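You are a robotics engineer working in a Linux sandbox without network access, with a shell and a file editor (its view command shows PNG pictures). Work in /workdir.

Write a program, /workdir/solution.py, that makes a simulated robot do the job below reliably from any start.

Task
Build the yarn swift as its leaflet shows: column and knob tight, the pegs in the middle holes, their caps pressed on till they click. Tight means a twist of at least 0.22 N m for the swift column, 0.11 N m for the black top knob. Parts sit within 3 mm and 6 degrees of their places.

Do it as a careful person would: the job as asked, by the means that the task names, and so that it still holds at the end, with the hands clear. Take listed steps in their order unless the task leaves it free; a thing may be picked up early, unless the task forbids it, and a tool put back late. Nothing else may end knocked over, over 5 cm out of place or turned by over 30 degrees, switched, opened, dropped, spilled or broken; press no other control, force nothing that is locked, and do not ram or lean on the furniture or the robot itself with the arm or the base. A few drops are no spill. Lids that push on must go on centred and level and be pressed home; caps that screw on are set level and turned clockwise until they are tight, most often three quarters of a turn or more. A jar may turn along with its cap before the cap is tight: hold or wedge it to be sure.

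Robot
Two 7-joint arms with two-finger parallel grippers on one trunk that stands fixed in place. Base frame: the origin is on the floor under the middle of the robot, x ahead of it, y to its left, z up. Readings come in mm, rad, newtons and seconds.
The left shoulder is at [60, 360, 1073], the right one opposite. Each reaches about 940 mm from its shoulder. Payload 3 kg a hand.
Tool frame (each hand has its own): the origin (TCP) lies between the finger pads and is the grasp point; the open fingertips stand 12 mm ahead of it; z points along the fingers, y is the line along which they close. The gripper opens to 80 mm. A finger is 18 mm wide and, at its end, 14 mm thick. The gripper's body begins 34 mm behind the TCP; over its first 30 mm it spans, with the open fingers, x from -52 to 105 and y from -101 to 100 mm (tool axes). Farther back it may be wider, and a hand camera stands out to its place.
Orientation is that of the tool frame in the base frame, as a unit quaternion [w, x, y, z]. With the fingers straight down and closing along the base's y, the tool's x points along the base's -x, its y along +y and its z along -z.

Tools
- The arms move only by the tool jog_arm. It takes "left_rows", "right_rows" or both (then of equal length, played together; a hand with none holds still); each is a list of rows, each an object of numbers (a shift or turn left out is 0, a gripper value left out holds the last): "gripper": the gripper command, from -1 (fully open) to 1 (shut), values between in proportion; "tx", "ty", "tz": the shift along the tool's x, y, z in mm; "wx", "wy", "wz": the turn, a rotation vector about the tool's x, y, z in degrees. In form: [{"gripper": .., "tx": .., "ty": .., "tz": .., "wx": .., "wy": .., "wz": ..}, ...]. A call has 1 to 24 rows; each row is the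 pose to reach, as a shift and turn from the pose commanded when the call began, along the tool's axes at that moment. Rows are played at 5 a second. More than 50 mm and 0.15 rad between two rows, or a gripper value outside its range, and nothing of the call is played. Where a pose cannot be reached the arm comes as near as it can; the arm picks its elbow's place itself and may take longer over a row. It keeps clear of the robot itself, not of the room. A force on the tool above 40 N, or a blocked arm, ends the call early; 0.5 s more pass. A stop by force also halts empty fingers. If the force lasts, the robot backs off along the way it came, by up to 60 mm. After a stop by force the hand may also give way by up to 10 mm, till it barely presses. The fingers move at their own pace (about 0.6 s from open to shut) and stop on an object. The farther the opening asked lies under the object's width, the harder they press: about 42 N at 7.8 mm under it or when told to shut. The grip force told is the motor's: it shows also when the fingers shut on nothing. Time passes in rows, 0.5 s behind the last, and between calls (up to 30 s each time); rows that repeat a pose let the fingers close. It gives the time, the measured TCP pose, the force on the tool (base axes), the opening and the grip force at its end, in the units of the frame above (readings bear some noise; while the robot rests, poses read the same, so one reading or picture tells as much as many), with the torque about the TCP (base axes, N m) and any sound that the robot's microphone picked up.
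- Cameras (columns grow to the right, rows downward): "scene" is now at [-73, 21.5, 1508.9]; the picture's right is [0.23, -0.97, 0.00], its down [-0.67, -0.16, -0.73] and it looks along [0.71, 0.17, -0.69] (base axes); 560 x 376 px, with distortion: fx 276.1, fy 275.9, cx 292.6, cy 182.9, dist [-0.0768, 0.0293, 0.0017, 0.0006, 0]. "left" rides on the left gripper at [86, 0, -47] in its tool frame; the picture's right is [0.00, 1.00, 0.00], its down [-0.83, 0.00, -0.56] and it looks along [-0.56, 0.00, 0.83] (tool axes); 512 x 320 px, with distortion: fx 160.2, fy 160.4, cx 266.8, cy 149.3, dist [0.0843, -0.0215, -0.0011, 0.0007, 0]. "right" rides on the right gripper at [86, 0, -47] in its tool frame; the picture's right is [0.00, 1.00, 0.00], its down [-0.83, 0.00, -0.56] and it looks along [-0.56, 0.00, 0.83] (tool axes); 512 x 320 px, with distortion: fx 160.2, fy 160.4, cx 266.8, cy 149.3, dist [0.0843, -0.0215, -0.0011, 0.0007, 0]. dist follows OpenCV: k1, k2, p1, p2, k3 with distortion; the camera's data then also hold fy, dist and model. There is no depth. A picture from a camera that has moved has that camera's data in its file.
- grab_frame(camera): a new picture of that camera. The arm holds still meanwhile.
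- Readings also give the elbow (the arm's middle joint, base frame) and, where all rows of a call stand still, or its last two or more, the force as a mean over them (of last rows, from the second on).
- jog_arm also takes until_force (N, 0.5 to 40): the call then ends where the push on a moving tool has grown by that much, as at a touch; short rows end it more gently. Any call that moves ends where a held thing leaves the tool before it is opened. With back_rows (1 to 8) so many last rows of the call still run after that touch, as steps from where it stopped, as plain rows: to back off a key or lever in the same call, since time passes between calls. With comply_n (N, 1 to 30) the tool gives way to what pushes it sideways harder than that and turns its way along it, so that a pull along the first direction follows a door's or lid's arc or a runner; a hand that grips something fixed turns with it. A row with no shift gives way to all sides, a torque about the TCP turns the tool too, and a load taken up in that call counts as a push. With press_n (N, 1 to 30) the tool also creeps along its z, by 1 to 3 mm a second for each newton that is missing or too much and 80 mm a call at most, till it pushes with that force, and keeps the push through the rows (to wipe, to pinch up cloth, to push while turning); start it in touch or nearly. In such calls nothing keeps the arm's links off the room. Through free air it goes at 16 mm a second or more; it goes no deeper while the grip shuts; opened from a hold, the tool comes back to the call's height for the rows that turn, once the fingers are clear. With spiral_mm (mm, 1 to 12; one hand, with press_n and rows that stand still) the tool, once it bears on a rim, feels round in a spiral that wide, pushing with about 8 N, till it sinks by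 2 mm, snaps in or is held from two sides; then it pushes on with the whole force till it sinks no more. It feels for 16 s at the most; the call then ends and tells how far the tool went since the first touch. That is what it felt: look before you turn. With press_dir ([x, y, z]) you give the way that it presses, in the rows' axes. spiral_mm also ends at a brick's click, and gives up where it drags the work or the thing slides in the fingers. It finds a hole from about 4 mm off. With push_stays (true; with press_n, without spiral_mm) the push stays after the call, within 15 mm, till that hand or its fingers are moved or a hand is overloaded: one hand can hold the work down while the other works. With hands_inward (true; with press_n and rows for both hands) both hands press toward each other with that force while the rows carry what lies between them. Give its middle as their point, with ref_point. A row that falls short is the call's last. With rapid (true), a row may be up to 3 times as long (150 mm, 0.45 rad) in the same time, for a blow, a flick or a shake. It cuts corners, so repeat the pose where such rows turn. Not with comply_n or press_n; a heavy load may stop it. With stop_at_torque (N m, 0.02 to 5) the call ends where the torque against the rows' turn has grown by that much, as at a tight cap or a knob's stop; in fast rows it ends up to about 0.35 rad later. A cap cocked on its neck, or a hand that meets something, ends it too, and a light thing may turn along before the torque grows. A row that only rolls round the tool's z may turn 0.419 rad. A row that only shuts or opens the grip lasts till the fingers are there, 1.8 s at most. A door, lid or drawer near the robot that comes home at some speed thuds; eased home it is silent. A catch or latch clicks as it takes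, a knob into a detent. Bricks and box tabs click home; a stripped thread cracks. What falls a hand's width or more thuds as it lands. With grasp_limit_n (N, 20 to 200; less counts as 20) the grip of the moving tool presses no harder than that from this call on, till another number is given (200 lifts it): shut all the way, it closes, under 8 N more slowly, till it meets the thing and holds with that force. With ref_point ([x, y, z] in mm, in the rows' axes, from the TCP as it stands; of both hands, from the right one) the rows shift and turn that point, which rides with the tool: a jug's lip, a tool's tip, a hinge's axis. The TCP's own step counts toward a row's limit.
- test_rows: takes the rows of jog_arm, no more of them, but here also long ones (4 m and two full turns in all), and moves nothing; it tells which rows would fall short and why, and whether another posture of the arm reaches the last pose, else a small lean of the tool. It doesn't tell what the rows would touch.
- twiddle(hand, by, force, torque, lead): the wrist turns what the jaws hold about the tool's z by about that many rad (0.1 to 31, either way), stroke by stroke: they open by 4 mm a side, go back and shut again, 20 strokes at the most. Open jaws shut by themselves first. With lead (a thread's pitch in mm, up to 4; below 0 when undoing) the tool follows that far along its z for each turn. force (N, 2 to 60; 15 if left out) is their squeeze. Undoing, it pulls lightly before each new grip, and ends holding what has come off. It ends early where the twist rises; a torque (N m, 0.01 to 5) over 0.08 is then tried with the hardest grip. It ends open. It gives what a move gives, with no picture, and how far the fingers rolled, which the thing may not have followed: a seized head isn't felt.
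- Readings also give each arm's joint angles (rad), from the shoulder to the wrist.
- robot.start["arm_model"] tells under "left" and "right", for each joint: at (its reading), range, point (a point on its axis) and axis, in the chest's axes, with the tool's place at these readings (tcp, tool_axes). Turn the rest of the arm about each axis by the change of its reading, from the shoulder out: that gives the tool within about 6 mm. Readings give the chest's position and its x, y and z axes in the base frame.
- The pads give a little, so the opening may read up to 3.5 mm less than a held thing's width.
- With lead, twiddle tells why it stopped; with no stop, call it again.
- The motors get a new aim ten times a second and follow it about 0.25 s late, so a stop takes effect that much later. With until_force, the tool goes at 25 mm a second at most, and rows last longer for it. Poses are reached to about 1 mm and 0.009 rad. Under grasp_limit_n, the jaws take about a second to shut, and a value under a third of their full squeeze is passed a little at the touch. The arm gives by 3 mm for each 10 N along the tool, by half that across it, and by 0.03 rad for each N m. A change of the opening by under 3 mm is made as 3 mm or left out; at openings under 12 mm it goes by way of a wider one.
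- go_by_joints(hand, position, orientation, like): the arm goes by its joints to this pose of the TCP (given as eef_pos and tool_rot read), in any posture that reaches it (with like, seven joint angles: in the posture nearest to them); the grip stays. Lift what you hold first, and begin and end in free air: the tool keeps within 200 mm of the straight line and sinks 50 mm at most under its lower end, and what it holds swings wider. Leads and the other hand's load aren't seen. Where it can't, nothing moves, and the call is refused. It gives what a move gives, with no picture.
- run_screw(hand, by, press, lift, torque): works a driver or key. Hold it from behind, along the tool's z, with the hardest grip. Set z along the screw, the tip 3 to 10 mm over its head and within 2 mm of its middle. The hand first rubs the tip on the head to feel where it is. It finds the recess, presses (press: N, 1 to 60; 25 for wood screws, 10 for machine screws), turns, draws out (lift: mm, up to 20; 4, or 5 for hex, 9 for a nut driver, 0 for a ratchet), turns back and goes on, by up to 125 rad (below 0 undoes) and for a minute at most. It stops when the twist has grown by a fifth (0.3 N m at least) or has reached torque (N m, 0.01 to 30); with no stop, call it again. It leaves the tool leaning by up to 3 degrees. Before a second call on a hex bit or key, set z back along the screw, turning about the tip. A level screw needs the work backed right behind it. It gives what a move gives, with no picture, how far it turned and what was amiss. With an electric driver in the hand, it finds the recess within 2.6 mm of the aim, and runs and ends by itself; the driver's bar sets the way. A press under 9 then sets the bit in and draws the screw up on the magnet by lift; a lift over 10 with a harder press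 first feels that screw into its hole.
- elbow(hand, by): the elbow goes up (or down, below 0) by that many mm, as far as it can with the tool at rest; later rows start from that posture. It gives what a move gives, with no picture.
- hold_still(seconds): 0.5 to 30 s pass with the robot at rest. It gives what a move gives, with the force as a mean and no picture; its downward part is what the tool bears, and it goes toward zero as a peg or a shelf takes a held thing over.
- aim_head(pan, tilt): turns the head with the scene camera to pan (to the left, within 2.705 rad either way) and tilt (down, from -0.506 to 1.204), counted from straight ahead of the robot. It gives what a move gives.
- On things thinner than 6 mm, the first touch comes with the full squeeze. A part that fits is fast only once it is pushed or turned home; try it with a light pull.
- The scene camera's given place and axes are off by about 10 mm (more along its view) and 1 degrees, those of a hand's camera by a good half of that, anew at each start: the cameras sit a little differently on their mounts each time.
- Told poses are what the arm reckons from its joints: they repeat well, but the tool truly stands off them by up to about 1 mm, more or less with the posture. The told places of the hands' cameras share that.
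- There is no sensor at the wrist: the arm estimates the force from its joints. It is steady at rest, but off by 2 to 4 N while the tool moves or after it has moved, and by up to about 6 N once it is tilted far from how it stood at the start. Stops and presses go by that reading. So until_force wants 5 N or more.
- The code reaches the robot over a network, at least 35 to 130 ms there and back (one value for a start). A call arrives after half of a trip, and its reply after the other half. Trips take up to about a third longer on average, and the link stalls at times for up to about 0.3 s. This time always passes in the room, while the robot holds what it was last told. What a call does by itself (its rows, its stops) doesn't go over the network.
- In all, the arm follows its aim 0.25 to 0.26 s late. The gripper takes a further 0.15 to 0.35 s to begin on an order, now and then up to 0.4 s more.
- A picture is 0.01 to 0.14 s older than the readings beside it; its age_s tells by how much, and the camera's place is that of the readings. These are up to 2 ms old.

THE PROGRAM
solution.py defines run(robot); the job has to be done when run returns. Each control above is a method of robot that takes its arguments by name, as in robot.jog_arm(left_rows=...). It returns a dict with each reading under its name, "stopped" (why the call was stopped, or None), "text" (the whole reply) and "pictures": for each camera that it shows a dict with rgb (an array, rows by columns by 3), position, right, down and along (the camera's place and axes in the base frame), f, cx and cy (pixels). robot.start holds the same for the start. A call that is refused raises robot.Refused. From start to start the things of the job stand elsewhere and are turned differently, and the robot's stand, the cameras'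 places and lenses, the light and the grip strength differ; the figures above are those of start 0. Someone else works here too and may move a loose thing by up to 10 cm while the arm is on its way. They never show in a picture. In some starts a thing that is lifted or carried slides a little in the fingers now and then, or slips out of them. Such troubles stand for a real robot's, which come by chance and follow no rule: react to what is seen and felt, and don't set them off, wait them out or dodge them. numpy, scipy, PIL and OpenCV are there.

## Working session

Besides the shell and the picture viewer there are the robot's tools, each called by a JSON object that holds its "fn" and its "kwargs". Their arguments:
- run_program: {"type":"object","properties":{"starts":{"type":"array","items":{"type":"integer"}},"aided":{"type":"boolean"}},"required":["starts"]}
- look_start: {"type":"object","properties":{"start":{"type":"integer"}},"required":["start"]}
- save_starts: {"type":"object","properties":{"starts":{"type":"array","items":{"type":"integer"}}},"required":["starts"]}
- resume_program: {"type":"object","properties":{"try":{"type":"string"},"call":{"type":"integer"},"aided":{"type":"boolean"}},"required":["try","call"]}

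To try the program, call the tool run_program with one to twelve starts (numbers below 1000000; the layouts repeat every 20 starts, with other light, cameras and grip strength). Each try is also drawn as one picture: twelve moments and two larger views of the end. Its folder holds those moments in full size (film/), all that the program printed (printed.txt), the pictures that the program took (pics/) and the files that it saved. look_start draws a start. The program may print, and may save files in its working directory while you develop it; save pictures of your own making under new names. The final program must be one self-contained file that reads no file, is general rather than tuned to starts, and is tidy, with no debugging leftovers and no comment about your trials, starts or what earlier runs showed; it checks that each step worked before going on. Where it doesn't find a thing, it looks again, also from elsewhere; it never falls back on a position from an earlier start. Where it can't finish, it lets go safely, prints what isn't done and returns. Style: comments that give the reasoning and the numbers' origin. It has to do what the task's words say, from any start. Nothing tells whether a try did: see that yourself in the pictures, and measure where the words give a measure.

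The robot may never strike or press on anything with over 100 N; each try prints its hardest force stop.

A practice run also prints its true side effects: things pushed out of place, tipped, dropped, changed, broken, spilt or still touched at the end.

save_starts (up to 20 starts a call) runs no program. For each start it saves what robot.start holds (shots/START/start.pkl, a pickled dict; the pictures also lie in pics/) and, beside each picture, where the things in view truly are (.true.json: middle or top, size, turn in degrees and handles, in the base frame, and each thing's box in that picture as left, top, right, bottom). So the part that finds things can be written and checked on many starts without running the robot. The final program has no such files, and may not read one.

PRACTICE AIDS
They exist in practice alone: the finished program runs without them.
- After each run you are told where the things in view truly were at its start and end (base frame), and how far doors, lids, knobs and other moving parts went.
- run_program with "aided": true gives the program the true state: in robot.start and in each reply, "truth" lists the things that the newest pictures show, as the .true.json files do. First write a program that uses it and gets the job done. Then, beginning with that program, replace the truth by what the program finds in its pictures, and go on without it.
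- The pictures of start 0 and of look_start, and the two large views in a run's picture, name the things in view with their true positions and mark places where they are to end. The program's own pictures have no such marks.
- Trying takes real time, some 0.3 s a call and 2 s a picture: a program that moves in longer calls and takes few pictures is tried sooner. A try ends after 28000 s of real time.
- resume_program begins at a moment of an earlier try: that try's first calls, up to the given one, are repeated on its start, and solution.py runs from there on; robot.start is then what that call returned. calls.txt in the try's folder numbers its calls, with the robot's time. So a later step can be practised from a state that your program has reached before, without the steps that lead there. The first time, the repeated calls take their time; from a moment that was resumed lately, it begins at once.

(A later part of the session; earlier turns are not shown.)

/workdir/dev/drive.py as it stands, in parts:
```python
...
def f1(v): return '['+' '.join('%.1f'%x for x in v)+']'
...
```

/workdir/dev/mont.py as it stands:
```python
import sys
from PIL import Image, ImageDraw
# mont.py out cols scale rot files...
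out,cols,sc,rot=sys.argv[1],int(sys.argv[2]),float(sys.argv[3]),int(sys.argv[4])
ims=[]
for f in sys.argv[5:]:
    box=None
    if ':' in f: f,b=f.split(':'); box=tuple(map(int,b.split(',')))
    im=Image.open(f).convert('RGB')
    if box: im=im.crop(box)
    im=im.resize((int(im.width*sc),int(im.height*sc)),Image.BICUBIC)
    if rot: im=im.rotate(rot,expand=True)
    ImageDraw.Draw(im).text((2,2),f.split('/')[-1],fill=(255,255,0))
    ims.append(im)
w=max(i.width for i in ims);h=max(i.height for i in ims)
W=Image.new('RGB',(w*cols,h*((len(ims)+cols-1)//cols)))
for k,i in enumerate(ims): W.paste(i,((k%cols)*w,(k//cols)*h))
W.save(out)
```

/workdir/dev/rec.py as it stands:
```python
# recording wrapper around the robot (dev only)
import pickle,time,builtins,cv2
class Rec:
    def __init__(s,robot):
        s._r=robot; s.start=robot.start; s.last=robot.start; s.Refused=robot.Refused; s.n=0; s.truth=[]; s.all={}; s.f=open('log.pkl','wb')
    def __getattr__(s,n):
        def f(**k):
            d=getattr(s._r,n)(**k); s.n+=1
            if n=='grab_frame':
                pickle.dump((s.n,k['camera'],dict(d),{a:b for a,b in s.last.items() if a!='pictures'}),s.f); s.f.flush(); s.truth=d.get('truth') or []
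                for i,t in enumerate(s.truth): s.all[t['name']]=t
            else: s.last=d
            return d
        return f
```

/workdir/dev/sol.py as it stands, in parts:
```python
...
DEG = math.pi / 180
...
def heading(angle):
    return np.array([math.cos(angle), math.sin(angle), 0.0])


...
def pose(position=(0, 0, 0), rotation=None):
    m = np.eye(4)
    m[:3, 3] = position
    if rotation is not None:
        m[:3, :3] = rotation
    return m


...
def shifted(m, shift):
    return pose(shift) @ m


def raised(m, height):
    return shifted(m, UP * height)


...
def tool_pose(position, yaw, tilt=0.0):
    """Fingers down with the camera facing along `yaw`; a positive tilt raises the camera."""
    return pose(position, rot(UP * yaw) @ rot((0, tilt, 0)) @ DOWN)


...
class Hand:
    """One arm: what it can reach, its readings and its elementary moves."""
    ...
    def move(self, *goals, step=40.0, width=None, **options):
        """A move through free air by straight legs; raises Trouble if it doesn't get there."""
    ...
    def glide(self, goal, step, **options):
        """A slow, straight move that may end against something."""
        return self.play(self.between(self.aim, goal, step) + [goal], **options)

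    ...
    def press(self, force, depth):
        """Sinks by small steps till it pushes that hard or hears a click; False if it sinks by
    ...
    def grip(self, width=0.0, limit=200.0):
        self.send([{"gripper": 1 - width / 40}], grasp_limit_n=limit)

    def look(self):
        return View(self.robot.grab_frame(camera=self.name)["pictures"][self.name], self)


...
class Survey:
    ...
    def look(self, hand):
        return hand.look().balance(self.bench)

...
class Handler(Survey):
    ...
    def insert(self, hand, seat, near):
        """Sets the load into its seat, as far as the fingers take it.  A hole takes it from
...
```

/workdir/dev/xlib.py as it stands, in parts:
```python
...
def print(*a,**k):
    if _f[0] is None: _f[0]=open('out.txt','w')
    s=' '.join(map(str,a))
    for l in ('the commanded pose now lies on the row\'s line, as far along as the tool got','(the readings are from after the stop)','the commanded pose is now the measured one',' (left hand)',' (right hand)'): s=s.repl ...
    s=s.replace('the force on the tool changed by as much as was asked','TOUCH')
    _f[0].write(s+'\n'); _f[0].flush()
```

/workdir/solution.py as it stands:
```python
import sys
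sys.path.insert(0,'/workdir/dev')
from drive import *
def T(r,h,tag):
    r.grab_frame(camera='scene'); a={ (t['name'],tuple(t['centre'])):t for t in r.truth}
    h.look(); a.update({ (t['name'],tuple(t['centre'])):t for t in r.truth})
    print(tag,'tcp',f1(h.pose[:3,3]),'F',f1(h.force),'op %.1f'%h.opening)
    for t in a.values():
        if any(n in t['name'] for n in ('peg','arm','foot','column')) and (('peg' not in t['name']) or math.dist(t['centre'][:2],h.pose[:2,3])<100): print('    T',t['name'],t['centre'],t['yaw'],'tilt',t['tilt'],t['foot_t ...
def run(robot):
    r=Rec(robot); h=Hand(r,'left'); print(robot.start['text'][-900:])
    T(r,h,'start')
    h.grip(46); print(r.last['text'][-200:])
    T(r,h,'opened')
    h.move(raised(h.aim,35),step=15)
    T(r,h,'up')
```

```bash
cd /workdir; cat src/i_plan.py
```

```text
# ---------------------------------------------------------------------------- planning

# The leaflet's steps, with each part's seats in the studded foot's frame.  The heights follow
# from the parts: feet 22, column 40, ring 6, arms 20; the knob stops on the spindle's shoulder.
SEATS = {STUDDED_FOOT: [flat(0, 0, 0, 0)], CROSS_FOOT: [flat(0, 0, math.pi / 2, 0)],
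         COLUMN: [flat(0, 0, 0, 22)], RING: [flat(0, 0, 0, 62)], PALE_ARM: [flat(0, 0, 0, 68)],
         DARK_ARM: [flat(0, 0, math.pi / 2, 68)], WASHER: [flat(0, 0, 0, 88)],
         KNOB: [flat(0, 0, 0, 93)],
         PEG: [flat(*PEG_CIRCLE * heading(a)[:2], a, 76) for a in QUARTERS],
         CAP: [flat(*PEG_CIRCLE * heading(a)[:2], a, 148) for a in QUARTERS]}
ORDER = list(SEATS)
YAWS = np.arange(24) * 15 * DEG
TURNS = np.array([flat(0, 0, yaw, 0) for yaw in YAWS])
TILTS = (0, -8, -13, -18, -23, -30, -37, -43, 10, 18, 25, 31, 37, 43, 47, 51)    # degrees
DRAG_LEANS = ((0, 0), (-20, 0), (20, 0), (35, 0), (0, 12), (0, -12))    # tilt and roll in degrees
SPOTS = box_points(range(30, 360, 20), range(30, 650, 20), [0])
WIDE = 44.0    # an opening that clears the column's and the knob's rims by 5 a side
LIFT = 40.0    # takes the swift's feet over any part that lies on the bench
TIP_LEAN = 22 * DEG    # leaves the palm's low end 20 over the bench


@functools.cache
def grips(kind):
    """Upright tool poses that hold a part fit for mounting, in the part's frame."""
    return TURNS[::12 if kind.is_bar else 1] @ tool_pose((0, 0, kind.grip_height), 0)


def leaning_grip(kind, tilt, stretch):
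    """A grip on a round part by a hand that leans, to reach farther or to clear something.  The
    part stays 4.5 inside the pads' edges; with `stretch` it is as far out as that allows."""
    c, s = math.cos(tilt), abs(math.sin(tilt))
    height = max(kind.grip_height, 12 * c + 9 * s + 0.5)
    top = kind.band[1]
    # These count outward from the fingertip's lowest corner.
    middle, least = 9 * c - 12 * s, 4.5 * (1 - s)
    most = min(18 * c - 4.5, (top - 4 - (height - 12 * c - 9 * s)) * c / (s + 1e-6))
    out = max(least, most if stretch else min(middle, most))
    return tool_pose(((out - middle) * (1 if tilt > 0 else -1), 0, height), 0, tilt)


@functools.cache
def moving_grips(kind):
    """Ways to take a part just to move it: (how, tool poses in its frame, their costs)."""
    if not kind.is_bar:
        styles = [(leaning_grip(kind, tilt * DEG, stretch), abs(tilt) + 25 * stretch)
                  for tilt in TILTS for stretch in (False, True)]
        turns = np.array([flat(0, 0, yaw, 0) for yaw in np.arange(0, 360, 3) * DEG])
        return [("carry", *zip(*[(turns @ grip, cost) for grip, cost in styles]))]
    # Where the hand has no room at a bar's middle, it takes it farther out or leaning, with the
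    # fingertips 10 under its top.  The bar would swing in such a grip, so it is dragged.
    end, drags = kind.size[0] / 2 - 6, []
    places = [x for x in np.linspace(-end, end, 21) if abs(x) > 22]    # clear of the notch
    for x, (tilt, roll) in itertools.product(places, DRAG_LEANS):
        tips = tool_pose((x, 0, kind.size[2] - 10 + 9 * abs(math.sin(tilt * DEG))), 0, tilt * DEG)
        drags.append((tips @ pose(rotation=rot((roll * DEG, 0, 0))) @ pose((0, 0, -12)),
                      40 + abs(x) / 3 + abs(tilt) + 5 * abs(roll)))
    return [("carry", [TURNS[::12] @ tool_pose((0, 0, 13), 0)], [0]),
            ("drag", *zip(*[(TURNS[::12] @ grip, cost) for grip, cost in drags]))]


def rightings(kind, lean, inner):
    """The ways to turn a tumbled part that is held with the tool tilted by `inner` to its axis:
    a name for the way, its cost and the lean that is left.  Close to the bench the hand tilts
    from -15 to 47 degrees, but to -47 with its camera beyond the edge.  Up to 37 degrees a part
    rights itself, unless it is a peg; one that is upside down is first laid on its side."""
    most = 80 if kind.size[2] > 50 else 47
    for goal, least in itertools.product((0, 90) if lean > 110 * DEG else (0,), (-15, -47)):
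        last = np.clip(inner / DEG - math.copysign(goal, inner), least, most)
        left = last - inner / DEG
        if abs(left) - goal <= (8 if goal else 0 if kind is PEG else 37):
            yield ("carry", goal, last < -15), 3 * abs(left) - 2 * goal, left * DEG


@functools.cache
def tumbled_grips(kind, lean):
    """Ways to take a round part that lies on its side or upside down.  It is righted by a hand
    that is tilted one way to take it and the other way to let it go.  Where there is no room for
    that, it is first shifted as it lies."""
    low, high, rest = kind.band[0] + 4, kind.band[1] - 4, resting(kind, lean)
    ways = collections.defaultdict(list)
    for z, tilt, turn in itertools.product({high, low, min(max(kind.grip_height, low), high)},
                                           np.multiply(TILTS, DEG),
                                           range(24) if lean == math.pi else (0, 12)):
        corner = np.array([-9 * np.sign(tilt), 0, 12])    # the fingertip's lowest one
        sunk = -apply(tool_pose((0, 0, 0), 0, tilt), corner)[2]
        share = max(1 - (apply(rest, z * UP)[2] - 1.5) / sunk, 0)
        inner = wrap(tilt + (lean if turn == 12 else -lean))
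        grip = tool_pose(z * UP, YAWS[turn], inner) @ pose(-share * corner)
        cost = abs(tilt) / DEG + abs(z - kind.grip_height)
        ways["shift", "across"].append((grip[None], cost, rest))
        for name, extra, left in rightings(kind, lean, inner):
            release = resting(kind, left) @ flat(0, 0, -YAWS[turn], 0)
            tips = apply(release @ grip, finger_points(kind.grip_width))[:, 2].min()
            ways[name].append((grip[None], cost + extra, raised(release, max(1.5 - tips, 0))))
    for yaw, tilt in itertools.product(YAWS[6::12], TILTS if kind.size[2] < 50 else ()):
        grip = inv(rest) @ tool_pose(Thing(kind, rest).middle + 4 * UP, yaw, tilt * DEG)
        ways["shift", "by its ends"].append((grip[None], 30 + abs(tilt), rest))
    return [(name[0], *zip(*found)) for name, found in ways.items()]


@functools.cache
def tipping_grips(kind, side):
    """Ways to right a bar that lies on one of its sides.  The palm is too wide for the hand to
    roll that far, so the bar is only set on its edge and then pushed over."""
    (_, width, height), rest = kind.size, resting(kind, side * math.pi / 2)
    tipped = pose((0, -side * width / 2, 0), rot((-side * TIP_LEAN, 0, 0)))
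    release = tipped @ pose((0, -side * height / 2, 0)) @ rest
    # Beside the notch, with the fingertips 14 under its top: less, and it slips away under them.
    places = [end * x for x in range(30, 81, 10) for end in (1, -1)]
    styles = [inv(rest) @ TURNS[::12] @ tool_pose((x, 0, width - 2), 0) for x in places]
    return [("tip", styles, np.abs(places), [release] * len(places))]


def ways_to_move(thing):
    """As moving_grips, however a thing lies, and with its poses over the place where it goes."""
    kind, lean = thing.kind, tilt_of(thing.pose)
    if not kind.is_bar and lean > 45 * DEG:
        return tumbled_grips(kind, lean)
    if lean > 45 * DEG:
        return tipping_grips(kind, np.sign(thing.pose[2, 1])) * (lean < 135 * DEG)
    ways = moving_grips(kind)
    if kind.is_bar and thing.fallen:
        # Up to 80 off its middle, the pads still hold a bar against its own weight.
        places = list(itertools.product(range(-80, 81, 10), (13, 19, 24), (0, -15, 15, 30)))
        ways = [("carry", [TURNS[::12] @ tool_pose((x, 0, z), 0, t * DEG) for x, z, t in places],
                 np.abs(places).sum(1))]
    return [(*way, [np.eye(4)] * len(way[1])) for way in ways]


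def on_bench(bench, poses, points):
    spread = (inv(bench.frame) @ poses)[:, :2] @ np.insert(points, 3, 1, axis=1).T
    return (spread.min((1, 2)) > 0) & (spread[:, 1].max(1) < TABLE_WIDTH)


def opening_for(kind, bench):
    return kind.grip_width + 8 + 3 * bench.margin


@dataclass
class Move:
    hand: Hand
    thing: Thing
    target: Thing        # the same part where it is to go
    opening: float
    start: np.ndarray    # the tool's pose at either end
    end: np.ndarray
    how: str             # "mount", "carry", "shift", "tip", "drag" or, for the swift, "lift"
    release: np.ndarray = field(default_factory=lambda: np.eye(4))    # the part over its target

    def way(self):
        """Poses of the part and of the tool wherever the move has them down at the bench."""
        start, end = self.thing.pose, self.target.pose
        if self.how != "drag":
            return np.array([level_frame(self.target, 0)]), np.array([self.start, self.end])
        turn = wrap(yaw_of(end) - yaw_of(start))
        way = np.array([shifted(swung(start, start[:3, 3], f * turn), f * (end - start)[:3, 3])
                        for f in np.linspace(0, 1, 18)])
        return way, way @ inv(start) @ self.start


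class Plan:
    """Decides what to do next.  The bench is crowded and partly beyond an upright hand's reach,
    so it looks ahead to each part's turn; a part that couldn't be mounted from where it lies
    is first moved to where it can."""

    def __init__(self, bench, hands, fixed, loose, seats):
        self.bench, self.hands = bench, hands
        self.fixed, self.loose, self.seats = fixed, loose, seats
        self.known = {}    # mounting moves, by what stands on the bench

    def after(self, move):
        plan = copy.copy(self)
        plan.loose = [thing for thing in self.loose if thing is not move.thing]
        if move.how == "mount":
            plan.fixed = self.fixed + [move.target]
            plan.seats = [seat for seat in self.seats if seat is not move.target]
        else:
            plan.loose.append(move.target)
        return plan

    def things_at(self, kind):
        """What else stands there at a kind's turn; of pegs and caps, any may be the last."""
        step, many = ORDER.index(kind), len(SEATS[kind]) > 1
        return (self.fixed + [seat for seat in self.seats if ORDER.index(seat.kind) < step + many]
                + [thing for thing in self.loose if ORDER.index(thing.kind) > step - many])

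    def placings(self, seat, room):
        """For each hand that can work at a seat, the tool's pose there."""
        kind = seat.kind
        if kind.is_bar:
            wings = ground(kind, 6, 1)
            if room.riding(seat.pose[None], wings[np.abs(wings[:, 0]) > 34], 1)[0] < 0:
                return {}
        poses = raised(seat.pose, 14 if kind in (CROSS_FOOT, DARK_ARM) else 3) @ grips(kind)
        # The camera judges sideways offsets best, and along the arms the fingers can feel.
        askew = 4 * np.abs(TURNS[:, 1, 0]) if kind in (PEG, CAP) else 0.0
        ends = {hand: room.best(hand, poses, opening_for(kind, self.bench), askew)
                for hand in self.hands}
        return {hand: end for hand, end in ends.items() if end is not None}

    def in_the_way(self, kind, poses, margin):
        """Where a part would lie on the ground of feet that are laid before its turn."""
        feet = [seat for seat in self.seats if seat.kind in ORDER[:min(2, ORDER.index(kind))]]
        return Room(self.bench, feet).riding(poses, ground(kind, margin, 1), 1) < 0

    def mounts(self, kind, things):
        """Moves that mount as many parts of a kind as possible, each on a seat of its own."""
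        room, opening = Room(self.bench, self.things_at(kind)), opening_for(kind, self.bench)
        seats = [(seat, self.placings(seat, room)) for seat in self.seats if seat.kind is kind]
        covered = self.in_the_way(kind, np.array([thing.pose for thing in things]), 5)
        options = []
        for thing, is_covered in zip(things, covered):
            poses = level_frame(thing, kind.grip_height) @ grips(kind)
            starts = {hand: room.best(hand, poses, opening)
                      for hand in self.hands if not (is_covered or thing.fallen)}
            options.append([[Move(hand, thing, seat, opening, starts[hand], end, "mount")
                             for hand, end in ends.items() if starts.get(hand) is not None]
                            for seat, ends in seats])
        return max(([row[k][0] for row, k in zip(options, order) if row[k]]
                    for order in itertools.permutations(range(len(seats)), len(things))), key=len)

    def ready(self):
        """The mounting moves that will be possible as things lie now."""
        moves = []
        for kind in ORDER:
            things = [thing for thing in self.loose if thing.kind is kind]
            key = frozenset([*self.things_at(kind), *things, len(things)])
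            if things and key not in self.known:
                self.known[key] = self.mounts(kind, things)
            moves += self.known[key] if things else []
        return moves

    def waiting(self):
        ready = {move.thing for move in self.ready()}
        return sorted((thing for thing in self.loose if thing not in ready),
                      key=lambda thing: ORDER.index(thing.kind))

    def holds(self, thing, others):
        """The best ways for each hand to move a thing from among others, as (cost, move without
        its end), and the room that they fit in.  The margin is given up if need be."""
        ways = ways_to_move(thing)
        for bench in (self.bench, self.bench.tight):
            room, found = Room(bench, [other for other in others if other is not thing]), []
            opening = opening_for(thing.kind, bench)
            for hand, (how, styles, costs, releases) in itertools.product(self.hands, ways):
                poses = (thing.pose @ np.array(styles)).reshape(-1, 4, 4)
                good = room.usable(hand, poses, opening, 2 * bench.margin).reshape(len(styles), -1)
                cost = np.array(costs)[:, None] + 5 * cramped(good, 5 * (not thing.kind.is_bar))
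                cost = np.where(good, cost, np.inf).ravel()
                for k in np.argsort(cost)[:4 if how == "drag" or thing.fallen else 1]:
                    if cost[k] < np.inf:
                        found.append((cost[k], Move(hand, thing, None, opening, poses[k].copy(),
                                                    None, how, releases[k // good.shape[1]])))
            if found:
                break
        return found, room

    def spot_costs(self, thing, poses, room):
        """How bad each place is for a thing: far, cramped, in the way or useless at its turn."""
        kind = thing.kind
        cost = np.linalg.norm(poses[:, :3, 3] - thing.place, axis=1) / 4
        for margin, penalty in ((5, np.inf), (14, 60), (24, 30)):
            points, live = ground(kind, margin, 1), np.isfinite(cost)
            cost[live] += np.where((room.riding(poses[live], points, 1) < 0)
                                   | ~on_bench(self.bench, poses[live], points), penalty, 0)
        live = np.isfinite(cost)
        later = Room(self.bench, [other for other in self.things_at(kind) if other is not thing])
        taken = [move.target for move in self.ready() if move.thing is not thing]
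        seats = [seat for seat in self.seats if seat.kind is kind and seat not in taken]
        tools = (poses[live, None] @ grips(kind)).reshape(-1, 4, 4)
        ways = sum((later.clear(hand, tools, opening_for(kind, self.bench) + 4, 15.0)
                    for hand in {hand for seat in seats for hand in self.placings(seat, later)}),
                   np.zeros(len(tools))).reshape(-1, len(grips(kind))).mean(1)
        cost[live] += (np.where(ways > 0, 150 * np.maximum(0.3 - ways, 0), 500)
                       + 700 * self.in_the_way(kind, poses[live], 12))
        return cost

    def lying_costs(self, thing, poses, room):
        """The same for a tumbled part that is only shifted: it may roll a little, and has to be
        righted from there."""
        kind, lean = thing.kind, tilt_of(thing.pose)
        points, cost = ground(kind, kind.size[2] / 2 + 8, 1, 3), np.full(len(poses), np.inf)
        free = (room.riding(poses, points, 1) > 0) & on_bench(self.bench, poses, 1.5 * points)
        takes = np.vstack([grip for how, styles, *_ in tumbled_grips(kind, lean)
                           for grip in styles if how == "carry"])
        takes = resting(kind, lean) @ takes[::math.ceil(len(takes) / 8)]
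        tools = (poses[free, None] @ takes).reshape(-1, 4, 4)
        ways = sum(room.usable(hand, tools, opening_for(kind, self.bench) + 8, 20.0)
                   for hand in self.hands).reshape(-1, len(takes)).mean(1)
        cost[free] = np.where(ways > 0, 600 - 100 * ways, np.inf)
        return cost + np.linalg.norm(poses[:, :3, 3] - thing.place, axis=1) / 4

    def relays(self, thing, spacing):
        """Moves of a thing to free places that lie that far apart, the most promising first."""
        kind = thing.kind
        holds, room = self.holds(thing, self.fixed + self.loose)
        if not holds:
            return
        places = apply(self.bench.frame, SPOTS).repeat(len(YAWS), 0)
        turns = np.tile(wrap(YAWS), len(SPOTS))

        def on_the_way(chosen, share):
            poses = np.tile(np.eye(4), (len(places[chosen]), 1, 1))
            yaws = yaw_of(thing.pose) + share * turns[chosen]
            poses[:, :3, :3] = Rotation.from_rotvec(np.outer(yaws, UP)).as_matrix()
            poses[:, :3, 3] = thing.place + share * (places[chosen] - thing.place)
            return poses

        poses = on_the_way(slice(None), 1.0)
        alike = poses.reshape(len(SPOTS), -1, 4, 4)[:, :12 if kind.is_bar else 1]
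        upright = self.spot_costs(thing, alike.reshape(-1, 4, 4), room).reshape(len(SPOTS), -1)
        upright = np.tile(upright, len(YAWS) // upright.shape[1]).ravel()
        lying = functools.cache(lambda: self.lying_costs(thing, poses, room))
        costs, held = [], [move.release @ inv(thing.pose) @ move.start for _, move in holds]
        for (extra, move), grip in zip(holds, held):
            hand, dragged = move.hand, move.how == "drag"
            cost = lying() if move.how == "shift" else upright
            good = np.isfinite(cost) & (np.abs(turns) < (1.6 if dragged else 4))
            good[good] = room.usable(hand, poses[good] @ grip, move.opening, 10.0)
            for share in np.arange(0.06, 1, 0.06) if dragged else ():
                # At first the bar may still be touching something.
                way, points = on_the_way(good, share), ground(kind, -5 * (share < 0.2), 1)
                good[good] = (room.clear(hand, way @ grip, move.opening, 0.0)
                              & (room.riding(way, points, 0) > 0))
            costs.append(np.where(good, cost + extra + (10 + 30 * dragged) * np.abs(turns), np.inf))
        costs = np.array(costs)
        while np.isfinite(costs.min()):
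            k, place = np.unravel_index(costs.argmin(), costs.shape)
            move = replace(holds[k][1], end=poses[place] @ held[k])
            move.target = Thing(kind, poses[place].copy())
            if move.how == "shift":
                move.target.pose, move.release = poses[place] @ move.release, np.eye(4)
            yield move
            costs[:, np.linalg.norm(places - places[place], axis=1) < spacing] = np.inf

    def allows(self, move, thing):
        """Whether a move can be made with that thing standing by."""
        room, (way, tools) = Room(self.bench.tight, [thing]), move.way()
        return (room.clear(move.hand, tools, move.opening + 4, 0.0).all()
                and room.riding(way, ground(move.thing.kind, 4, 1), 0).min() > 0)

    def gain(self, *moves):
        """How many fewer parts wait after these moves."""
        return len(self.waiting()) - len(functools.reduce(Plan.after, moves, self).waiting())

    def remedy(self, thing):
        """Moves of a thing, one or else two, after which fewer parts wait."""
        for move in itertools.islice(self.relays(thing, 50), 3):
            if self.gain(move) > 0:
                return [move]
        for move in itertools.islice(self.relays(thing, 80), 3):
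            for second in itertools.islice(self.after(move).relays(move.target, 50), 1):
                if self.gain(move, second) > 0:
                    return [move, second]
        return []

    def without(self, things):
        plan = copy.copy(self)
        plan.loose = [thing for thing in self.loose if thing not in things]
        return plan

    def ways_for(self, thing):
        """The moves that make a thing ready: none if it is, None if there are none."""
        return [] if thing not in self.waiting() else self.remedy(thing) or None

    def make_room(self, thing):
        """A move of one of the parts that keep a thing waiting.  They are found by taking all
        others off in thought and putting back each one that still leaves a way."""
        blockers = sorted((t for t in self.loose if t is not thing and not t.racked),
                          key=lambda other: -apart(other.pose, thing.pose))
        moves = self.without(blockers).ways_for(thing)
        if moves is None:
            return None
        for other in list(blockers):
            plan = self.without([t for t in blockers if t is not other])
            still = all(self.allows(move, other) for move in moves) and plan.serves(moves, thing)
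            again = moves if still else plan.ways_for(thing)
            if again is not None:
                moves = again
                blockers.remove(other)
        for other in reversed(blockers):
            plan = self.without([t for t in blockers if t is not other])
            for move in itertools.islice(self.relays(other, 45), 25):
                if (all(self.allows(later, move.target) for later in moves)
                        and plan.gain(move, *moves) > 0 and self.gain(move) >= 0):
                    return move
        return None

    def serves(self, moves, thing):
        """Whether a thing is ready after these moves of it."""
        plan = functools.reduce(Plan.after, moves, self)
        return (moves[-1].target if moves else thing) not in plan.waiting()

    def next_move(self):
        waiting = self.waiting()
        mount = next((move for move in self.ready() if move.thing.kind is self.seats[0].kind), None)
        hops = []
        for thing in waiting:
            moves = [] if thing.racked else self.remedy(thing)
            if len(moves) == 1 or moves and thing.fallen:
                return moves[0]
            hops.append(moves)
        # The others may go on waiting, as the bench empties, unless this step builds over them.
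        for thing, moves in zip(waiting, hops):
            if mount is None or not self.holds(thing, self.fixed + [mount.target])[0]:
                move = moves[0] if moves else self.make_room(thing)
                if move:
                    return move
        rescues = (move for thing in waiting if thing.fallen for move in self.relays(thing, 50))
        return mount or next(rescues, None)

    def places_for(self, built):
        """Shifts by which the swift could be carried off, each with the plan after it."""
        bars = np.vstack([apply(bar.pose, ground(bar.kind, 8, 1))
                          for bar in built + self.seats if bar.kind.is_bar])
        feet, rack = bars[bars[:, 2] < TABLE_Z + 20], [t for t in self.fixed if t not in built]
        room = Room(self.bench, rack + self.loose)
        for shift in (apply(self.bench.frame, SPOTS) - feet.mean(0)) * (1, 1, 0):
            way = np.array([pose(shift)] + [pose(f * shift + LIFT * UP) for f in spaced(1, 0.1)])
            if on_bench(self.bench, way[:1], feet)[0] and room.riding(way, bars, 1).min() > 0:
                fixed, seats = ([Thing(t.kind, way[0] @ t.pose, t.present) for t in things]
                                for things in (built, self.seats))
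                yield shift, Plan(self.bench, self.hands, rack + fixed, self.loose, seats)

    def burden(self, centre):
        """How many parts wait, weighed by whether a hand can take them and has room to spare."""
        return sum(1 + 3 * (not self.holds(thing, self.fixed + self.loose)[0])
                   + max(1 - math.dist(thing.place, centre) / 260, 0) for thing in self.waiting())

    def lift(self):
        """A move of the whole swift, by its knob or its spindle, to a near place where the work
        can go on.  That frees a part that has dropped close to it."""
        built = [thing for thing in self.fixed if thing.kind is not RACK]
        handles = [thing for kind in (KNOB, COLUMN) for thing in built if thing.kind is kind]
        if not handles:
            return None
        # The fingertips stay just over the highest part that the spindle carries.
        handle, flats = handles[0], (CROSS_FOOT, RING, PALE_ARM, WASHER)
        height = max(handle.kind.grip_height,
                     max(t.top for t in built if t.kind in flats) + 13 - handle.place[2])
        tools = handle.pose @ TURNS @ tool_pose((0, 0, height), 0)
        here = Room(self.bench, self.fixed + self.loose)
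        rated = [(plan.burden(built[0].place + shift) + np.linalg.norm(shift) / 1000, shift, plan)
                 for shift, plan in self.places_for(built)]
        for _, shift, plan in sorted(rated, key=lambda item: item[0])[:8]:
            there = Room(self.bench, plan.fixed + plan.loose)
            for hand in self.hands if plan.next_move() else ():
                fits = tools[there.usable(hand, shifted(tools, shift), WIDE, 20.0)]
                start = here.best(hand, fits, WIDE) if len(fits) else None
                if start is not None:
                    return Move(hand, handle, None, WIDE, start, shifted(start, shift), "lift")
        return None

    def rehearse(self, most):
        """The moves to the end, if it takes no more than that many besides mounting."""
        plan, moves = self, []
        while plan.loose:
            move = plan.next_move()
            if move is None or sum(m.how != "mount" for m in moves + [move]) > most:
                return None
            moves.append(move)
            plan = plan.after(move)
        return moves


def seats_at(site):
    return [Thing(kind, site @ seat, False) for kind in ORDER for seat in SEATS[kind]]


def choose_site(bench, hands, fixed, loose):
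    """Where to build: the place from which the job can be rehearsed in the fewest moves."""
    foot = next(thing for thing in loose if thing.kind is STUDDED_FOOT)
    grid = itertools.product(range(105, 250, 15), range(200, 540, 20), YAWS[:12])
    sites = np.array([foot.pose] + [bench.frame @ flat(x, y, yaw, 0) for x, y, yaw in grid])
    pegs = [thing for thing in loose if thing.kind is PEG]
    room = Room(bench, fixed + pegs)
    feet = [apply(SEATS[kind][0], ground(kind, 8, 1)) for kind in (STUDDED_FOOT, CROSS_FOOT)]
    arms = np.vstack([apply(SEATS[kind][0], ground(kind, 10)) for kind in (PALE_ARM, DARK_ARM)])
    sites = sites[on_bench(bench, sites, np.vstack(feet))
                  & (room.riding(sites, np.vstack([*feet, arms]), 1) > 0)]

    def reach(hand, places):
        return hand.posture(np.array([tool_pose(m[:3, 3], 0) for m in places])).slack

    # Each peg needs a hand that reaches both it and a hole.
    can = sum((reach(hand, [raised(peg.pose, 57) for peg in pegs]) > 4)[:, None, None]
              & np.array([reach(hand, sites @ raised(seat, 57)) > 8 for seat in SEATS[PEG]])
              for hand in hands)
    matched = np.any([can[range(4), order].all(0) for order in itertools.permutations(range(4))], 0)
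    sites = sites[matched & (reach(hands[0], sites) > 30)]
    # A first, rough count of the parts that would be built over.
    cost = np.linalg.norm(sites[:, :3, 3] - foot.place, axis=1) / 1000
    for thing in loose:
        step = ORDER.index(thing.kind)
        if thing.kind not in (STUDDED_FOOT, PEG):
            over = np.vstack([*feet[:step], *[arms * (1, 1, 0) + UP] * (step > 5)])
            cost += (Room(bench, [thing]).riding(sites, over, 1) < 0) * (1 + thing.kind.is_bar)
    plans = []
    for site in sites[np.argsort(cost)]:
        if len(plans) < 30 and all(apart(site, other) > 35 or abs(yaw_of(inv(other) @ site)) > 0.4
                                   for other, _ in plans):
            plans.append((site, Plan(bench, hands, fixed, loose, seats_at(site))))
    if not plans:
        raise Trouble("there is no place to build within reach of the pegs")
    plans.sort(key=lambda item: len(item[1].waiting()))
    best, most = None, 12
    for count, (site, plan) in enumerate(plans):
        if best is not None and (len(plan.waiting()) > most or count > 5):
            break
        moves = plan.rehearse(most)
        if moves:
            best, most = site, len(moves) - len(loose) - 1
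    return plans[0][0] if best is None else best
```

```bash
cd /workdir; cat > dev/stub_x.py <<'E'
import sys
sys.path.insert(0,'/workdir/dev')
from drive import *
def S(r,h,tag=''):
    h.look(); c=np.array([664,98.])
    P=sorted([t for t in r.truth if t['name']=='skein peg'],key=lambda t:math.atan2(*(np.array(t['centre'][:2])-c+[3,1])))
    A=[t for t in r.truth if 'arm' in t['name']]
    print(tag,' | '.join('%d,%d,%d t%d y%d'%(*t['centre'],t['tilt'],t['yaw']) for t in P),'| arms',[(t['tilt'],t['yaw']) for t in A])
def run(robot):
    r=Rec(robot); h=Hand(r,'left')
    h.grip(38)
    for k in range(8): S(r,h,'open')
    h.move(raised(h.aim,35),step=15)
    for k in range(5): S(r,h,'up')
    h.move(tool_pose((690,98,1020),0))
    for k in range(12):
        r.hold_still(seconds=0.5 if k<8 else 5); S(r,h,'%.1f'%r.last['time_s'])
E
cp dev/stub_x.py solution.py
```

```text
(no output)
```

{"fn": "resume_program", "kwargs": {"try": "runs/059_start1011", "call": 882, "aided": true}}

```text
start 1011: the program ran to its end; ended at 1332 s after 40 calls; force stops 0; side effects: none; picture: runs/061_start1011/film.png
truly, at the start (base frame, mm): studded swift foot middle [646.0, 179.0, 762.0], turned -122.0 degrees; cross foot middle [611.0, -28.0, 756.0], turned -47.0 degrees; white bearing ring middle [786.0, 57.0, 748.0], turned -150.0 degrees; brass washer middle [765.0, -2.0, 747.0], turned -57.0 degrees; pale swift arm middle [846.0, 211.0, 755.0], turned -48.0 degrees; dark swift arm middle [911.0, 268.0, 755.0], turned -53.0 degrees; skein peg middle [503.0, -1.0, 791.0], turned -137.0 degrees; skein peg middle [532.0, -31.0, 791.0], turned -137.0 degrees; skein peg middle [561.0, -62.0, 791.0], turned -137.0 degrees; skein peg middle [589.0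, -93.0, 791.0], turned -137.0 degrees; swift column middle [725.0, -275.0, 785.0], turned 138.0 degrees; black top knob middle [667.0, -232.0, 757.0], turned -127.0 degrees; green peg cap middle [443.0, -48.0, 754.0], turned 149.0 degrees; green peg cap middle [483.0, -108.0, 754.0], turned -108.0 degrees; green peg cap middle [693.0, 64.0, 754.0], turned -157.0 degrees; green peg cap middle [567.0, -170.0, 754.0], turned -128.0 degrees
truly, at the end (base frame, mm): studded swift foot middle [664.0, 98.0, 762.0], turned 1.0 degrees; cross foot middle [664.0, 99.0, 756.0], turned -89.0 degrees; brass washer middle [665.0, 99.0, 835.0], turned 50.0 degrees; pale swift arm middle [665.0, 99.0, 823.0], turned -1.0 degrees; dark swift arm middle [665.0, 99.0, 823.0], turned -91.0 degrees; skein peg middle [662.0, -16.0, 861.0], turned 109.0 degrees; skein peg middle [549.0, 100.0, 861.0], turned -76.0 degrees; skein peg middle [666.0, 214.0, 861.0], turned 164.0 degrees; skein peg middle [780.0, 97.0, 861.0], turned -46.0 degrees; swift column middle [664.0, 98.0, 807.0], turned -170.0 degrees; black top knob middle [664.0, 98.0, 851.0], turned 105.0 degrees; green peg cap middle [549.0, 100.0, 902.0], turned -119.0 degrees; green peg cap middle [666.0, 214.0, 902.0], turned -105.0 degrees; green peg cap middle [662.0, -16.0, 902.0], turned -123.0 degrees; green peg cap middle [780.0, 97.0, 902.0], turned -37.0 degrees; yarn swift leaflet middle [897.0, -84.0, 892.0], turned -135.0 degrees
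```

```bash
cd /workdir; cat runs/061_start1011/out.txt
```

```text
open 659,-16,863 t5 y103 | 549,100,861 t0 y-76 | 667,214,861 t0 y165 | 780,97,861 t0 y-46 | arms [(0, -1.0), (0, -91.0)]
open 659,-16,863 t5 y103 | 549,100,861 t0 y-76 | 667,214,861 t0 y165 | 780,97,861 t0 y-46 | arms [(0, -1.0), (0, -91.0)]
open 659,-16,863 t5 y103 | 549,100,861 t0 y-76 | 667,214,861 t0 y165 | 780,97,861 t0 y-46 | arms [(0, -1.0), (0, -91.0)]
open 659,-16,863 t5 y103 | 549,100,861 t0 y-76 | 667,214,861 t0 y165 | 780,97,861 t0 y-46 | arms [(0, -1.0), (0, -91.0)]
open 659,-16,863 t5 y103 | 549,100,861 t0 y-76 | 667,214,861 t0 y165 | 780,97,861 t0 y-46 | arms [(0, -1.0), (0, -91.0)]
open 659,-16,863 t5 y103 | 549,100,861 t0 y-76 | 667,214,861 t0 y165 | 780,97,861 t0 y-46 | arms [(0, -1.0), (0, -91.0)]
open 659,-16,863 t5 y103 | 549,100,861 t0 y-76 | 667,214,861 t0 y165 | 780,97,861 t0 y-46 | arms [(0, -1.0), (0, -91.0)]
open 659,-16,863 t5 y103 | 549,100,861 t0 y-76 | 667,214,861 t0 y165 | 780,97,861 t0 y-46 | arms [(0, -1.0), (0, -91.0)]
up 549,100,861 t0 y-76 | 666,214,861 t0 y164 | 780,97,861 t0 y-46 | 662,-16,861 t0 y109 | arms [(0, -1.0), (0, -91.0)]
up 549,100,861 t0 y-76 | 666,214,861 t0 y164 | 780,97,861 t0 y-46 | 662,-16,861 t0 y109 | arms [(0, -1.0), (0, -91.0)]
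up 549,100,861 t0 y-76 | 666,214,861 t0 y164 | 780,97,861 t0 y-46 | 662,-16,861 t0 y109 | arms [(0, -1.0), (0, -91.0)]
up 549,100,861 t0 y-76 | 666,214,861 t0 y164 | 780,97,861 t0 y-46 | 662,-16,861 t0 y109 | arms [(0, -1.0), (0, -91.0)]
up 549,100,861 t0 y-76 | 666,214,861 t0 y164 | 780,97,861 t0 y-46 | 662,-16,861 t0 y109 | arms [(0, -1.0), (0, -91.0)]
1301.5 549,100,861 t0 y-76 | 666,214,861 t0 y164 | 780,97,861 t0 y-46 | 662,-16,861 t0 y109 | arms [(0, -1.0), (0, -91.0)]
1302.6 549,100,861 t0 y-76 | 666,214,861 t0 y164 | 780,97,861 t0 y-46 | 662,-16,861 t0 y109 | arms [(0, -1.0), (0, -91.0)]
1303.7 549,100,861 t0 y-76 | 666,214,861 t0 y164 | 780,97,861 t0 y-46 | 662,-16,861 t0 y109 | arms [(0, -1.0), (0, -91.0)]
1304.8 549,100,861 t0 y-76 | 666,214,861 t0 y164 | 780,97,861 t0 y-46 | 662,-16,861 t0 y109 | arms [(0, -1.0), (0, -91.0)]
1305.9 549,100,861 t0 y-76 | 666,214,861 t0 y164 | 780,97,861 t0 y-46 | 662,-16,861 t0 y109 | arms [(0, -1.0), (0, -91.0)]
1307.0 549,100,861 t0 y-76 | 666,214,861 t0 y164 | 780,97,861 t0 y-46 | 662,-16,861 t0 y109 | arms [(0, -1.0), (0, -91.0)]
1308.1 549,100,861 t0 y-76 | 666,214,861 t0 y164 | 780,97,861 t0 y-46 | 662,-16,861 t0 y109 | arms [(0, -1.0), (0, -91.0)]
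1309.2 549,100,861 t0 y-76 | 666,214,861 t0 y164 | 780,97,861 t0 y-46 | 662,-16,861 t0 y109 | arms [(0, -1.0), (0, -91.0)]
1314.8 549,100,861 t0 y-76 | 666,214,861 t0 y164 | 780,97,861 t0 y-46 | 662,-16,861 t0 y109 | arms [(0, -1.0), (0, -91.0)]
1320.3 549,100,861 t0 y-76 | 666,214,861 t0 y164 | 780,97,861 t0 y-46 | 662,-16,861 t0 y109 | arms [(0, -1.0), (0, -91.0)]
1325.9 549,100,861 t0 y-76 | 666,214,861 t0 y164 | 780,97,861 t0 y-46 | 662,-16,861 t0 y109 | arms [(0, -1.0), (0, -91.0)]
1331.5 549,100,861 t0 y-76 | 666,214,861 t0 y164 | 780,97,861 t0 y-46 | 662,-16,861 t0 y109 | arms [(0, -1.0), (0, -91.0)]
```

```bash
cd /workdir; cat > dev/stub_x.py <<'E'
import sys
sys.path.insert(0,'/workdir/dev')
from drive import *
rng=np.random.default_rng(int(time.time()))
def S(r,h):
    h.look()
    P=[t for t in r.truth if t['name']=='skein peg']; me=min(P,key=lambda t:math.dist(t['centre'][:2],h.pose[:2,3]))
    A=[t for t in r.truth if 'arm' in t['name']]
    return me,'z%d t%d others %s arms %s'%(me['centre'][2],me['tilt'],[t['tilt'] for t in P if t is not me],[t['tilt'] for t in A])
def run(robot):
    r=Rec(robot); h=Hand(r,'left'); R=h.pose.copy()
    h.grip(38); r.hold_still(seconds=3)
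    V=[(1.5,38),(0,38),(-1.5,38),(-3,38),(1.5,26),(0,26),(3,38)]
    for k in range(28):
        dz,op=V[k%len(V)]
        me,s=S(r,h)
        if me['centre'][2]<850: print('OUT'); return
        A=[t for t in r.truth if 'dark' in t['name']][0]
        c=np.array(A['centre'][:2])+115*heading(A['yaw']*DEG)[:2]
        goal=pose((*c,906.5),R[:3,:3]); h.move(goal,step=5); h.grip()
        h.press(14,12); zp=h.pose[2,3]
        off=rng.normal(0,0.8,2)
        h.glide(shifted(goal,(*off,dz)),2); F=f1(h.force); z=h.pose[2,3]; _,s0=S(r,h)
        h.grip(op); _,s1=S(r,h); h.grip(38); _,s2=S(r,h)
        print('dz %.1f op %d: pressed %.1f z %.1f F%s || %s || %s || %s'%(dz,op,zp,z,F,s0,s1,s2))
E
cp dev/stub_x.py solution.py
```

```text
(no output)
```

{"fn": "resume_program", "kwargs": {"try": "runs/059_start1011", "call": 882, "aided": true}}

```text
start 1011: the program ran to its end; ended at 1669 s after 449 calls; force stops 0; side effects: none; picture: runs/062_start1011/film.png
truly, at the start (base frame, mm): studded swift foot middle [646.0, 179.0, 762.0], turned -122.0 degrees; cross foot middle [611.0, -28.0, 756.0], turned -47.0 degrees; white bearing ring middle [786.0, 57.0, 748.0], turned -150.0 degrees; brass washer middle [765.0, -2.0, 747.0], turned -57.0 degrees; pale swift arm middle [846.0, 211.0, 755.0], turned -48.0 degrees; dark swift arm middle [911.0, 268.0, 755.0], turned -53.0 degrees; skein peg middle [503.0, -1.0, 791.0], turned -137.0 degrees; skein peg middle [532.0, -31.0, 791.0], turned -137.0 degrees; skein peg middle [561.0, -62.0, 791.0], turned -137.0 degrees; skein peg middle [589.0, -93.0, 791.0], turned -137.0 degrees; swift column middle [725.0, -275.0, 785.0], turned 138.0 degrees; black top knob middle [667.0, -232.0, 757.0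], turned -127.0 degrees; green peg cap middle [443.0, -48.0, 754.0], turned 149.0 degrees; green peg cap middle [483.0, -108.0, 754.0], turned -108.0 degrees; green peg cap middle [693.0, 64.0, 754.0], turned -157.0 degrees; green peg cap middle [567.0, -170.0, 754.0], turned -128.0 degrees
truly, at the end (base frame, mm): studded swift foot middle [665.0, 100.0, 762.0], turned 1.0 degrees; cross foot middle [664.0, 100.0, 756.0], turned -89.0 degrees; brass washer middle [665.0, 100.0, 835.0], turned 47.0 degrees; pale swift arm middle [665.0, 101.0, 823.0], turned -4.0 degrees; dark swift arm middle [665.0, 101.0, 823.0], turned -94.0 degrees; skein peg middle [657.0, -14.0, 861.0], turned 104.0 degrees; skein peg middle [550.0, 107.0, 861.0], turned -79.0 degrees; skein peg middle [673.0, 215.0, 861.0], turned 131.0 degrees; skein peg middle [780.0, 93.0, 861.0], turned -49.0 degrees; swift column middle [665.0, 100.0, 807.0], turned -170.0 degrees; black top knob middle [665.0, 100.0, 851.0], turned 105.0 degrees; green peg cap middle [550.0, 107.0, 902.0], turned -121.0 degrees; green peg cap middle [673.0, 215.0, 902.0], turned -138.0 degrees; green peg cap middle [657.0, -14.0, 902.0], turned -128.0 degrees; green peg cap middle [780.0, 93.0, 902.0], turned -40.0 degrees; peg block middle [546.0, -47.0, 754.0], turned -137.0 degrees
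```

```bash
cd /workdir; sort -s -k2,4 runs/062_start1011/out.txt | sed 's/others //g; s/arms //g; s/, /,/g'
```

```text
dz -1.5 op 38: pressed 899.2 z 905.1 F[-0.5 -1.0 1.0] || z860 t0 [0,1,0] [0,1] || z861 t0 [0,0,0] [0,0] || z861 t0 [0,0,0] [0,0]
dz -1.5 op 38: pressed 899.4 z 905.3 F[-0.2 -1.0 -0.3] || z860 t1 [0,1,0] [0,1] || z861 t0 [0,0,0] [0,0] || z861 t0 [0,0,0] [0,0]
dz -1.5 op 38: pressed 899.7 z 904.9 F[-0.7 0.4 0.6] || z859 t1 [0,1,0] [0,1] || z861 t0 [0,0,0] [0,0] || z861 t0 [0,0,0] [0,0]
dz -1.5 op 38: pressed 899.6 z 905.4 F[-0.8 0.0 -0.8] || z860 t0 [0,1,0] [0,1] || z861 t0 [0,0,0] [0,0] || z861 t0 [0,0,0] [0,0]
dz -3.0 op 38: pressed 899.6 z 903.2 F[-0.3 -1.3 0.4] || z858 t0 [0,2,0] [0,2] || z861 t0 [0,6,0] [0,0] || z861 t0 [0,0,0] [0,0]
dz -3.0 op 38: pressed 899.7 z 903.5 F[-0.9 -0.4 0.3] || z858 t1 [0,2,0] [0,2] || z861 t0 [0,0,0] [0,0] || z861 t0 [0,0,0] [0,0]
dz -3.0 op 38: pressed 899.5 z 903.5 F[-1.4 0.4 -0.8] || z858 t1 [0,1,0] [0,1] || z861 t0 [0,0,0] [0,0] || z861 t0 [0,0,0] [0,0]
dz -3.0 op 38: pressed 899.3 z 903.9 F[0.2 -0.4 -0.2] || z858 t1 [0,1,0] [0,1] || z861 t7 [0,1,0] [0,0] || z861 t9 [0,0,0] [0,1]
dz 0.0 op 26: pressed 899.9 z 906.7 F[0.1 -0.5 -1.5] || z861 t1 [0,0,0] [0,0] || z861 t0 [0,0,0] [0,0] || z861 t0 [0,0,0] [0,0]
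dz 0.0 op 26: pressed 899.7 z 906.9 F[0.1 -0.4 -1.8] || z861 t0 [0,0,0] [0,0] || z861 t0 [0,0,0] [0,0] || z861 t0 [0,0,0] [0,0]
dz 0.0 op 26: pressed 899.6 z 906.4 F[-0.7 -1.0 0.7] || z861 t0 [0,0,0] [0,0] || z861 t0 [0,0,0] [0,0] || z861 t0 [0,0,0] [0,0]
dz 0.0 op 26: pressed 899.5 z 906.7 F[0.1 -0.5 -0.6] || z861 t0 [0,0,0] [0,0] || z861 t0 [0,0,0] [0,0] || z861 t0 [0,0,0] [0,0]
dz 0.0 op 38: pressed 899.5 z 906.2 F[-0.4 -0.6 -0.4] || z861 t1 [0,0,0] [0,0] || z861 t0 [0,0,0] [0,0] || z861 t0 [0,0,0] [0,0]
dz 0.0 op 38: pressed 900.3 z 906.4 F[-0.4 -0.4 -0.4] || z860 t0 [0,0,0] [0,0] || z861 t0 [0,0,0] [0,0] || z861 t0 [0,0,0] [0,0]
dz 0.0 op 38: pressed 899.9 z 906.2 F[-1.2 -0.4 -1.0] || z860 t1 [0,0,0] [0,0] || z861 t0 [0,0,0] [0,0] || z861 t0 [0,0,0] [0,0]
dz 0.0 op 38: pressed 898.8 z 906.8 F[0.1 -0.7 -0.7] || z862 t1 [0,0,0] [0,0] || z861 t0 [0,0,0] [0,0] || z861 t0 [0,0,0] [0,0]
dz 1.5 op 26: pressed 900.2 z 908.2 F[-0.5 1.2 -0.3] || z862 t1 [0,0,0] [0,0] || z861 t0 [0,0,0] [0,0] || z861 t0 [0,0,0] [0,0]
dz 1.5 op 26: pressed 900.0 z 908.5 F[-0.9 -0.2 -1.1] || z863 t0 [0,0,0] [0,0] || z861 t0 [0,0,0] [0,0] || z861 t0 [0,0,0] [0,0]
dz 1.5 op 26: pressed 899.8 z 907.5 F[-0.1 -0.9 0.6] || z862 t1 [0,0,0] [0,0] || z861 t0 [0,0,0] [0,0] || z861 t0 [0,0,0] [0,0]
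dz 1.5 op 26: pressed 899.3 z 907.9 F[0.1 -0.6 -0.6] || z862 t1 [0,0,0] [0,0] || z861 t0 [0,0,0] [0,0] || z861 t0 [0,0,0] [0,0]
dz 1.5 op 38: pressed 899.2 z 907.8 F[-0.4 0.2 -1.0] || z862 t1 [0,0,0] [0,0] || z861 t0 [0,0,0] [0,0] || z861 t0 [0,0,0] [0,0]
dz 1.5 op 38: pressed 899.3 z 908.3 F[-0.5 -0.5 -1.0] || z863 t1 [0,0,0] [0,0] || z861 t0 [0,0,0] [0,0] || z861 t0 [0,0,0] [0,0]
dz 1.5 op 38: pressed 899.6 z 907.5 F[-0.4 0.1 -0.5] || z862 t0 [0,0,0] [0,0] || z861 t0 [0,0,0] [0,0] || z861 t0 [0,0,0] [0,0]
dz 1.5 op 38: pressed 900.1 z 907.4 F[-0.8 0.2 -1.4] || z861 t1 [0,0,0] [0,0] || z861 t0 [0,0,0] [0,0] || z861 t0 [0,0,0] [0,0]
dz 3.0 op 38: pressed 899.9 z 909.6 F[-0.3 0.2 -0.6] || z864 t0 [0,0,0] [0,0] || z861 t0 [0,0,0] [0,0] || z861 t0 [0,0,0] [0,0]
dz 3.0 op 38: pressed 900.1 z 908.9 F[-1.0 0.7 -1.4] || z863 t1 [0,0,0] [0,0] || z861 t0 [0,0,0] [0,0] || z861 t0 [0,0,0] [0,0]
dz 3.0 op 38: pressed 899.6 z 909.2 F[-1.2 1.0 -0.2] || z864 t1 [0,0,0] [0,0] || z861 t0 [0,0,0] [0,0] || z861 t0 [0,0,0] [0,0]
dz 3.0 op 38: pressed 899.9 z 909.1 F[-0.5 -0.1 -1.0] || z863 t0 [0,0,0] [0,0] || z861 t0 [0,0,0] [0,0] || z861 t0 [0,0,0] [0,0]
```

```bash
cd /workdir; ls runs/061_start1011/pics | head -4; python3 dev/mont.py /tmp/m.png 3 3.2 0 runs/059_start1011/pics/922_left.png:190,170,350,270 runs/059_start1011/pics/928_left.png:190,170,350,270 runs/060_start1011/pics/941_left.png:190,170,350,270 $(ls runs/061_start1011/pics/*.png | head -1):190,170,350,270 runs/060_start1011/pics/944_left.png:190,170,350,270 $(ls runs/062_start1011/pics/*.png | sed -n 2p):190,170,350,270
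```

```text
942_left.json
942_left.png
943_left.json
943_left.png
```

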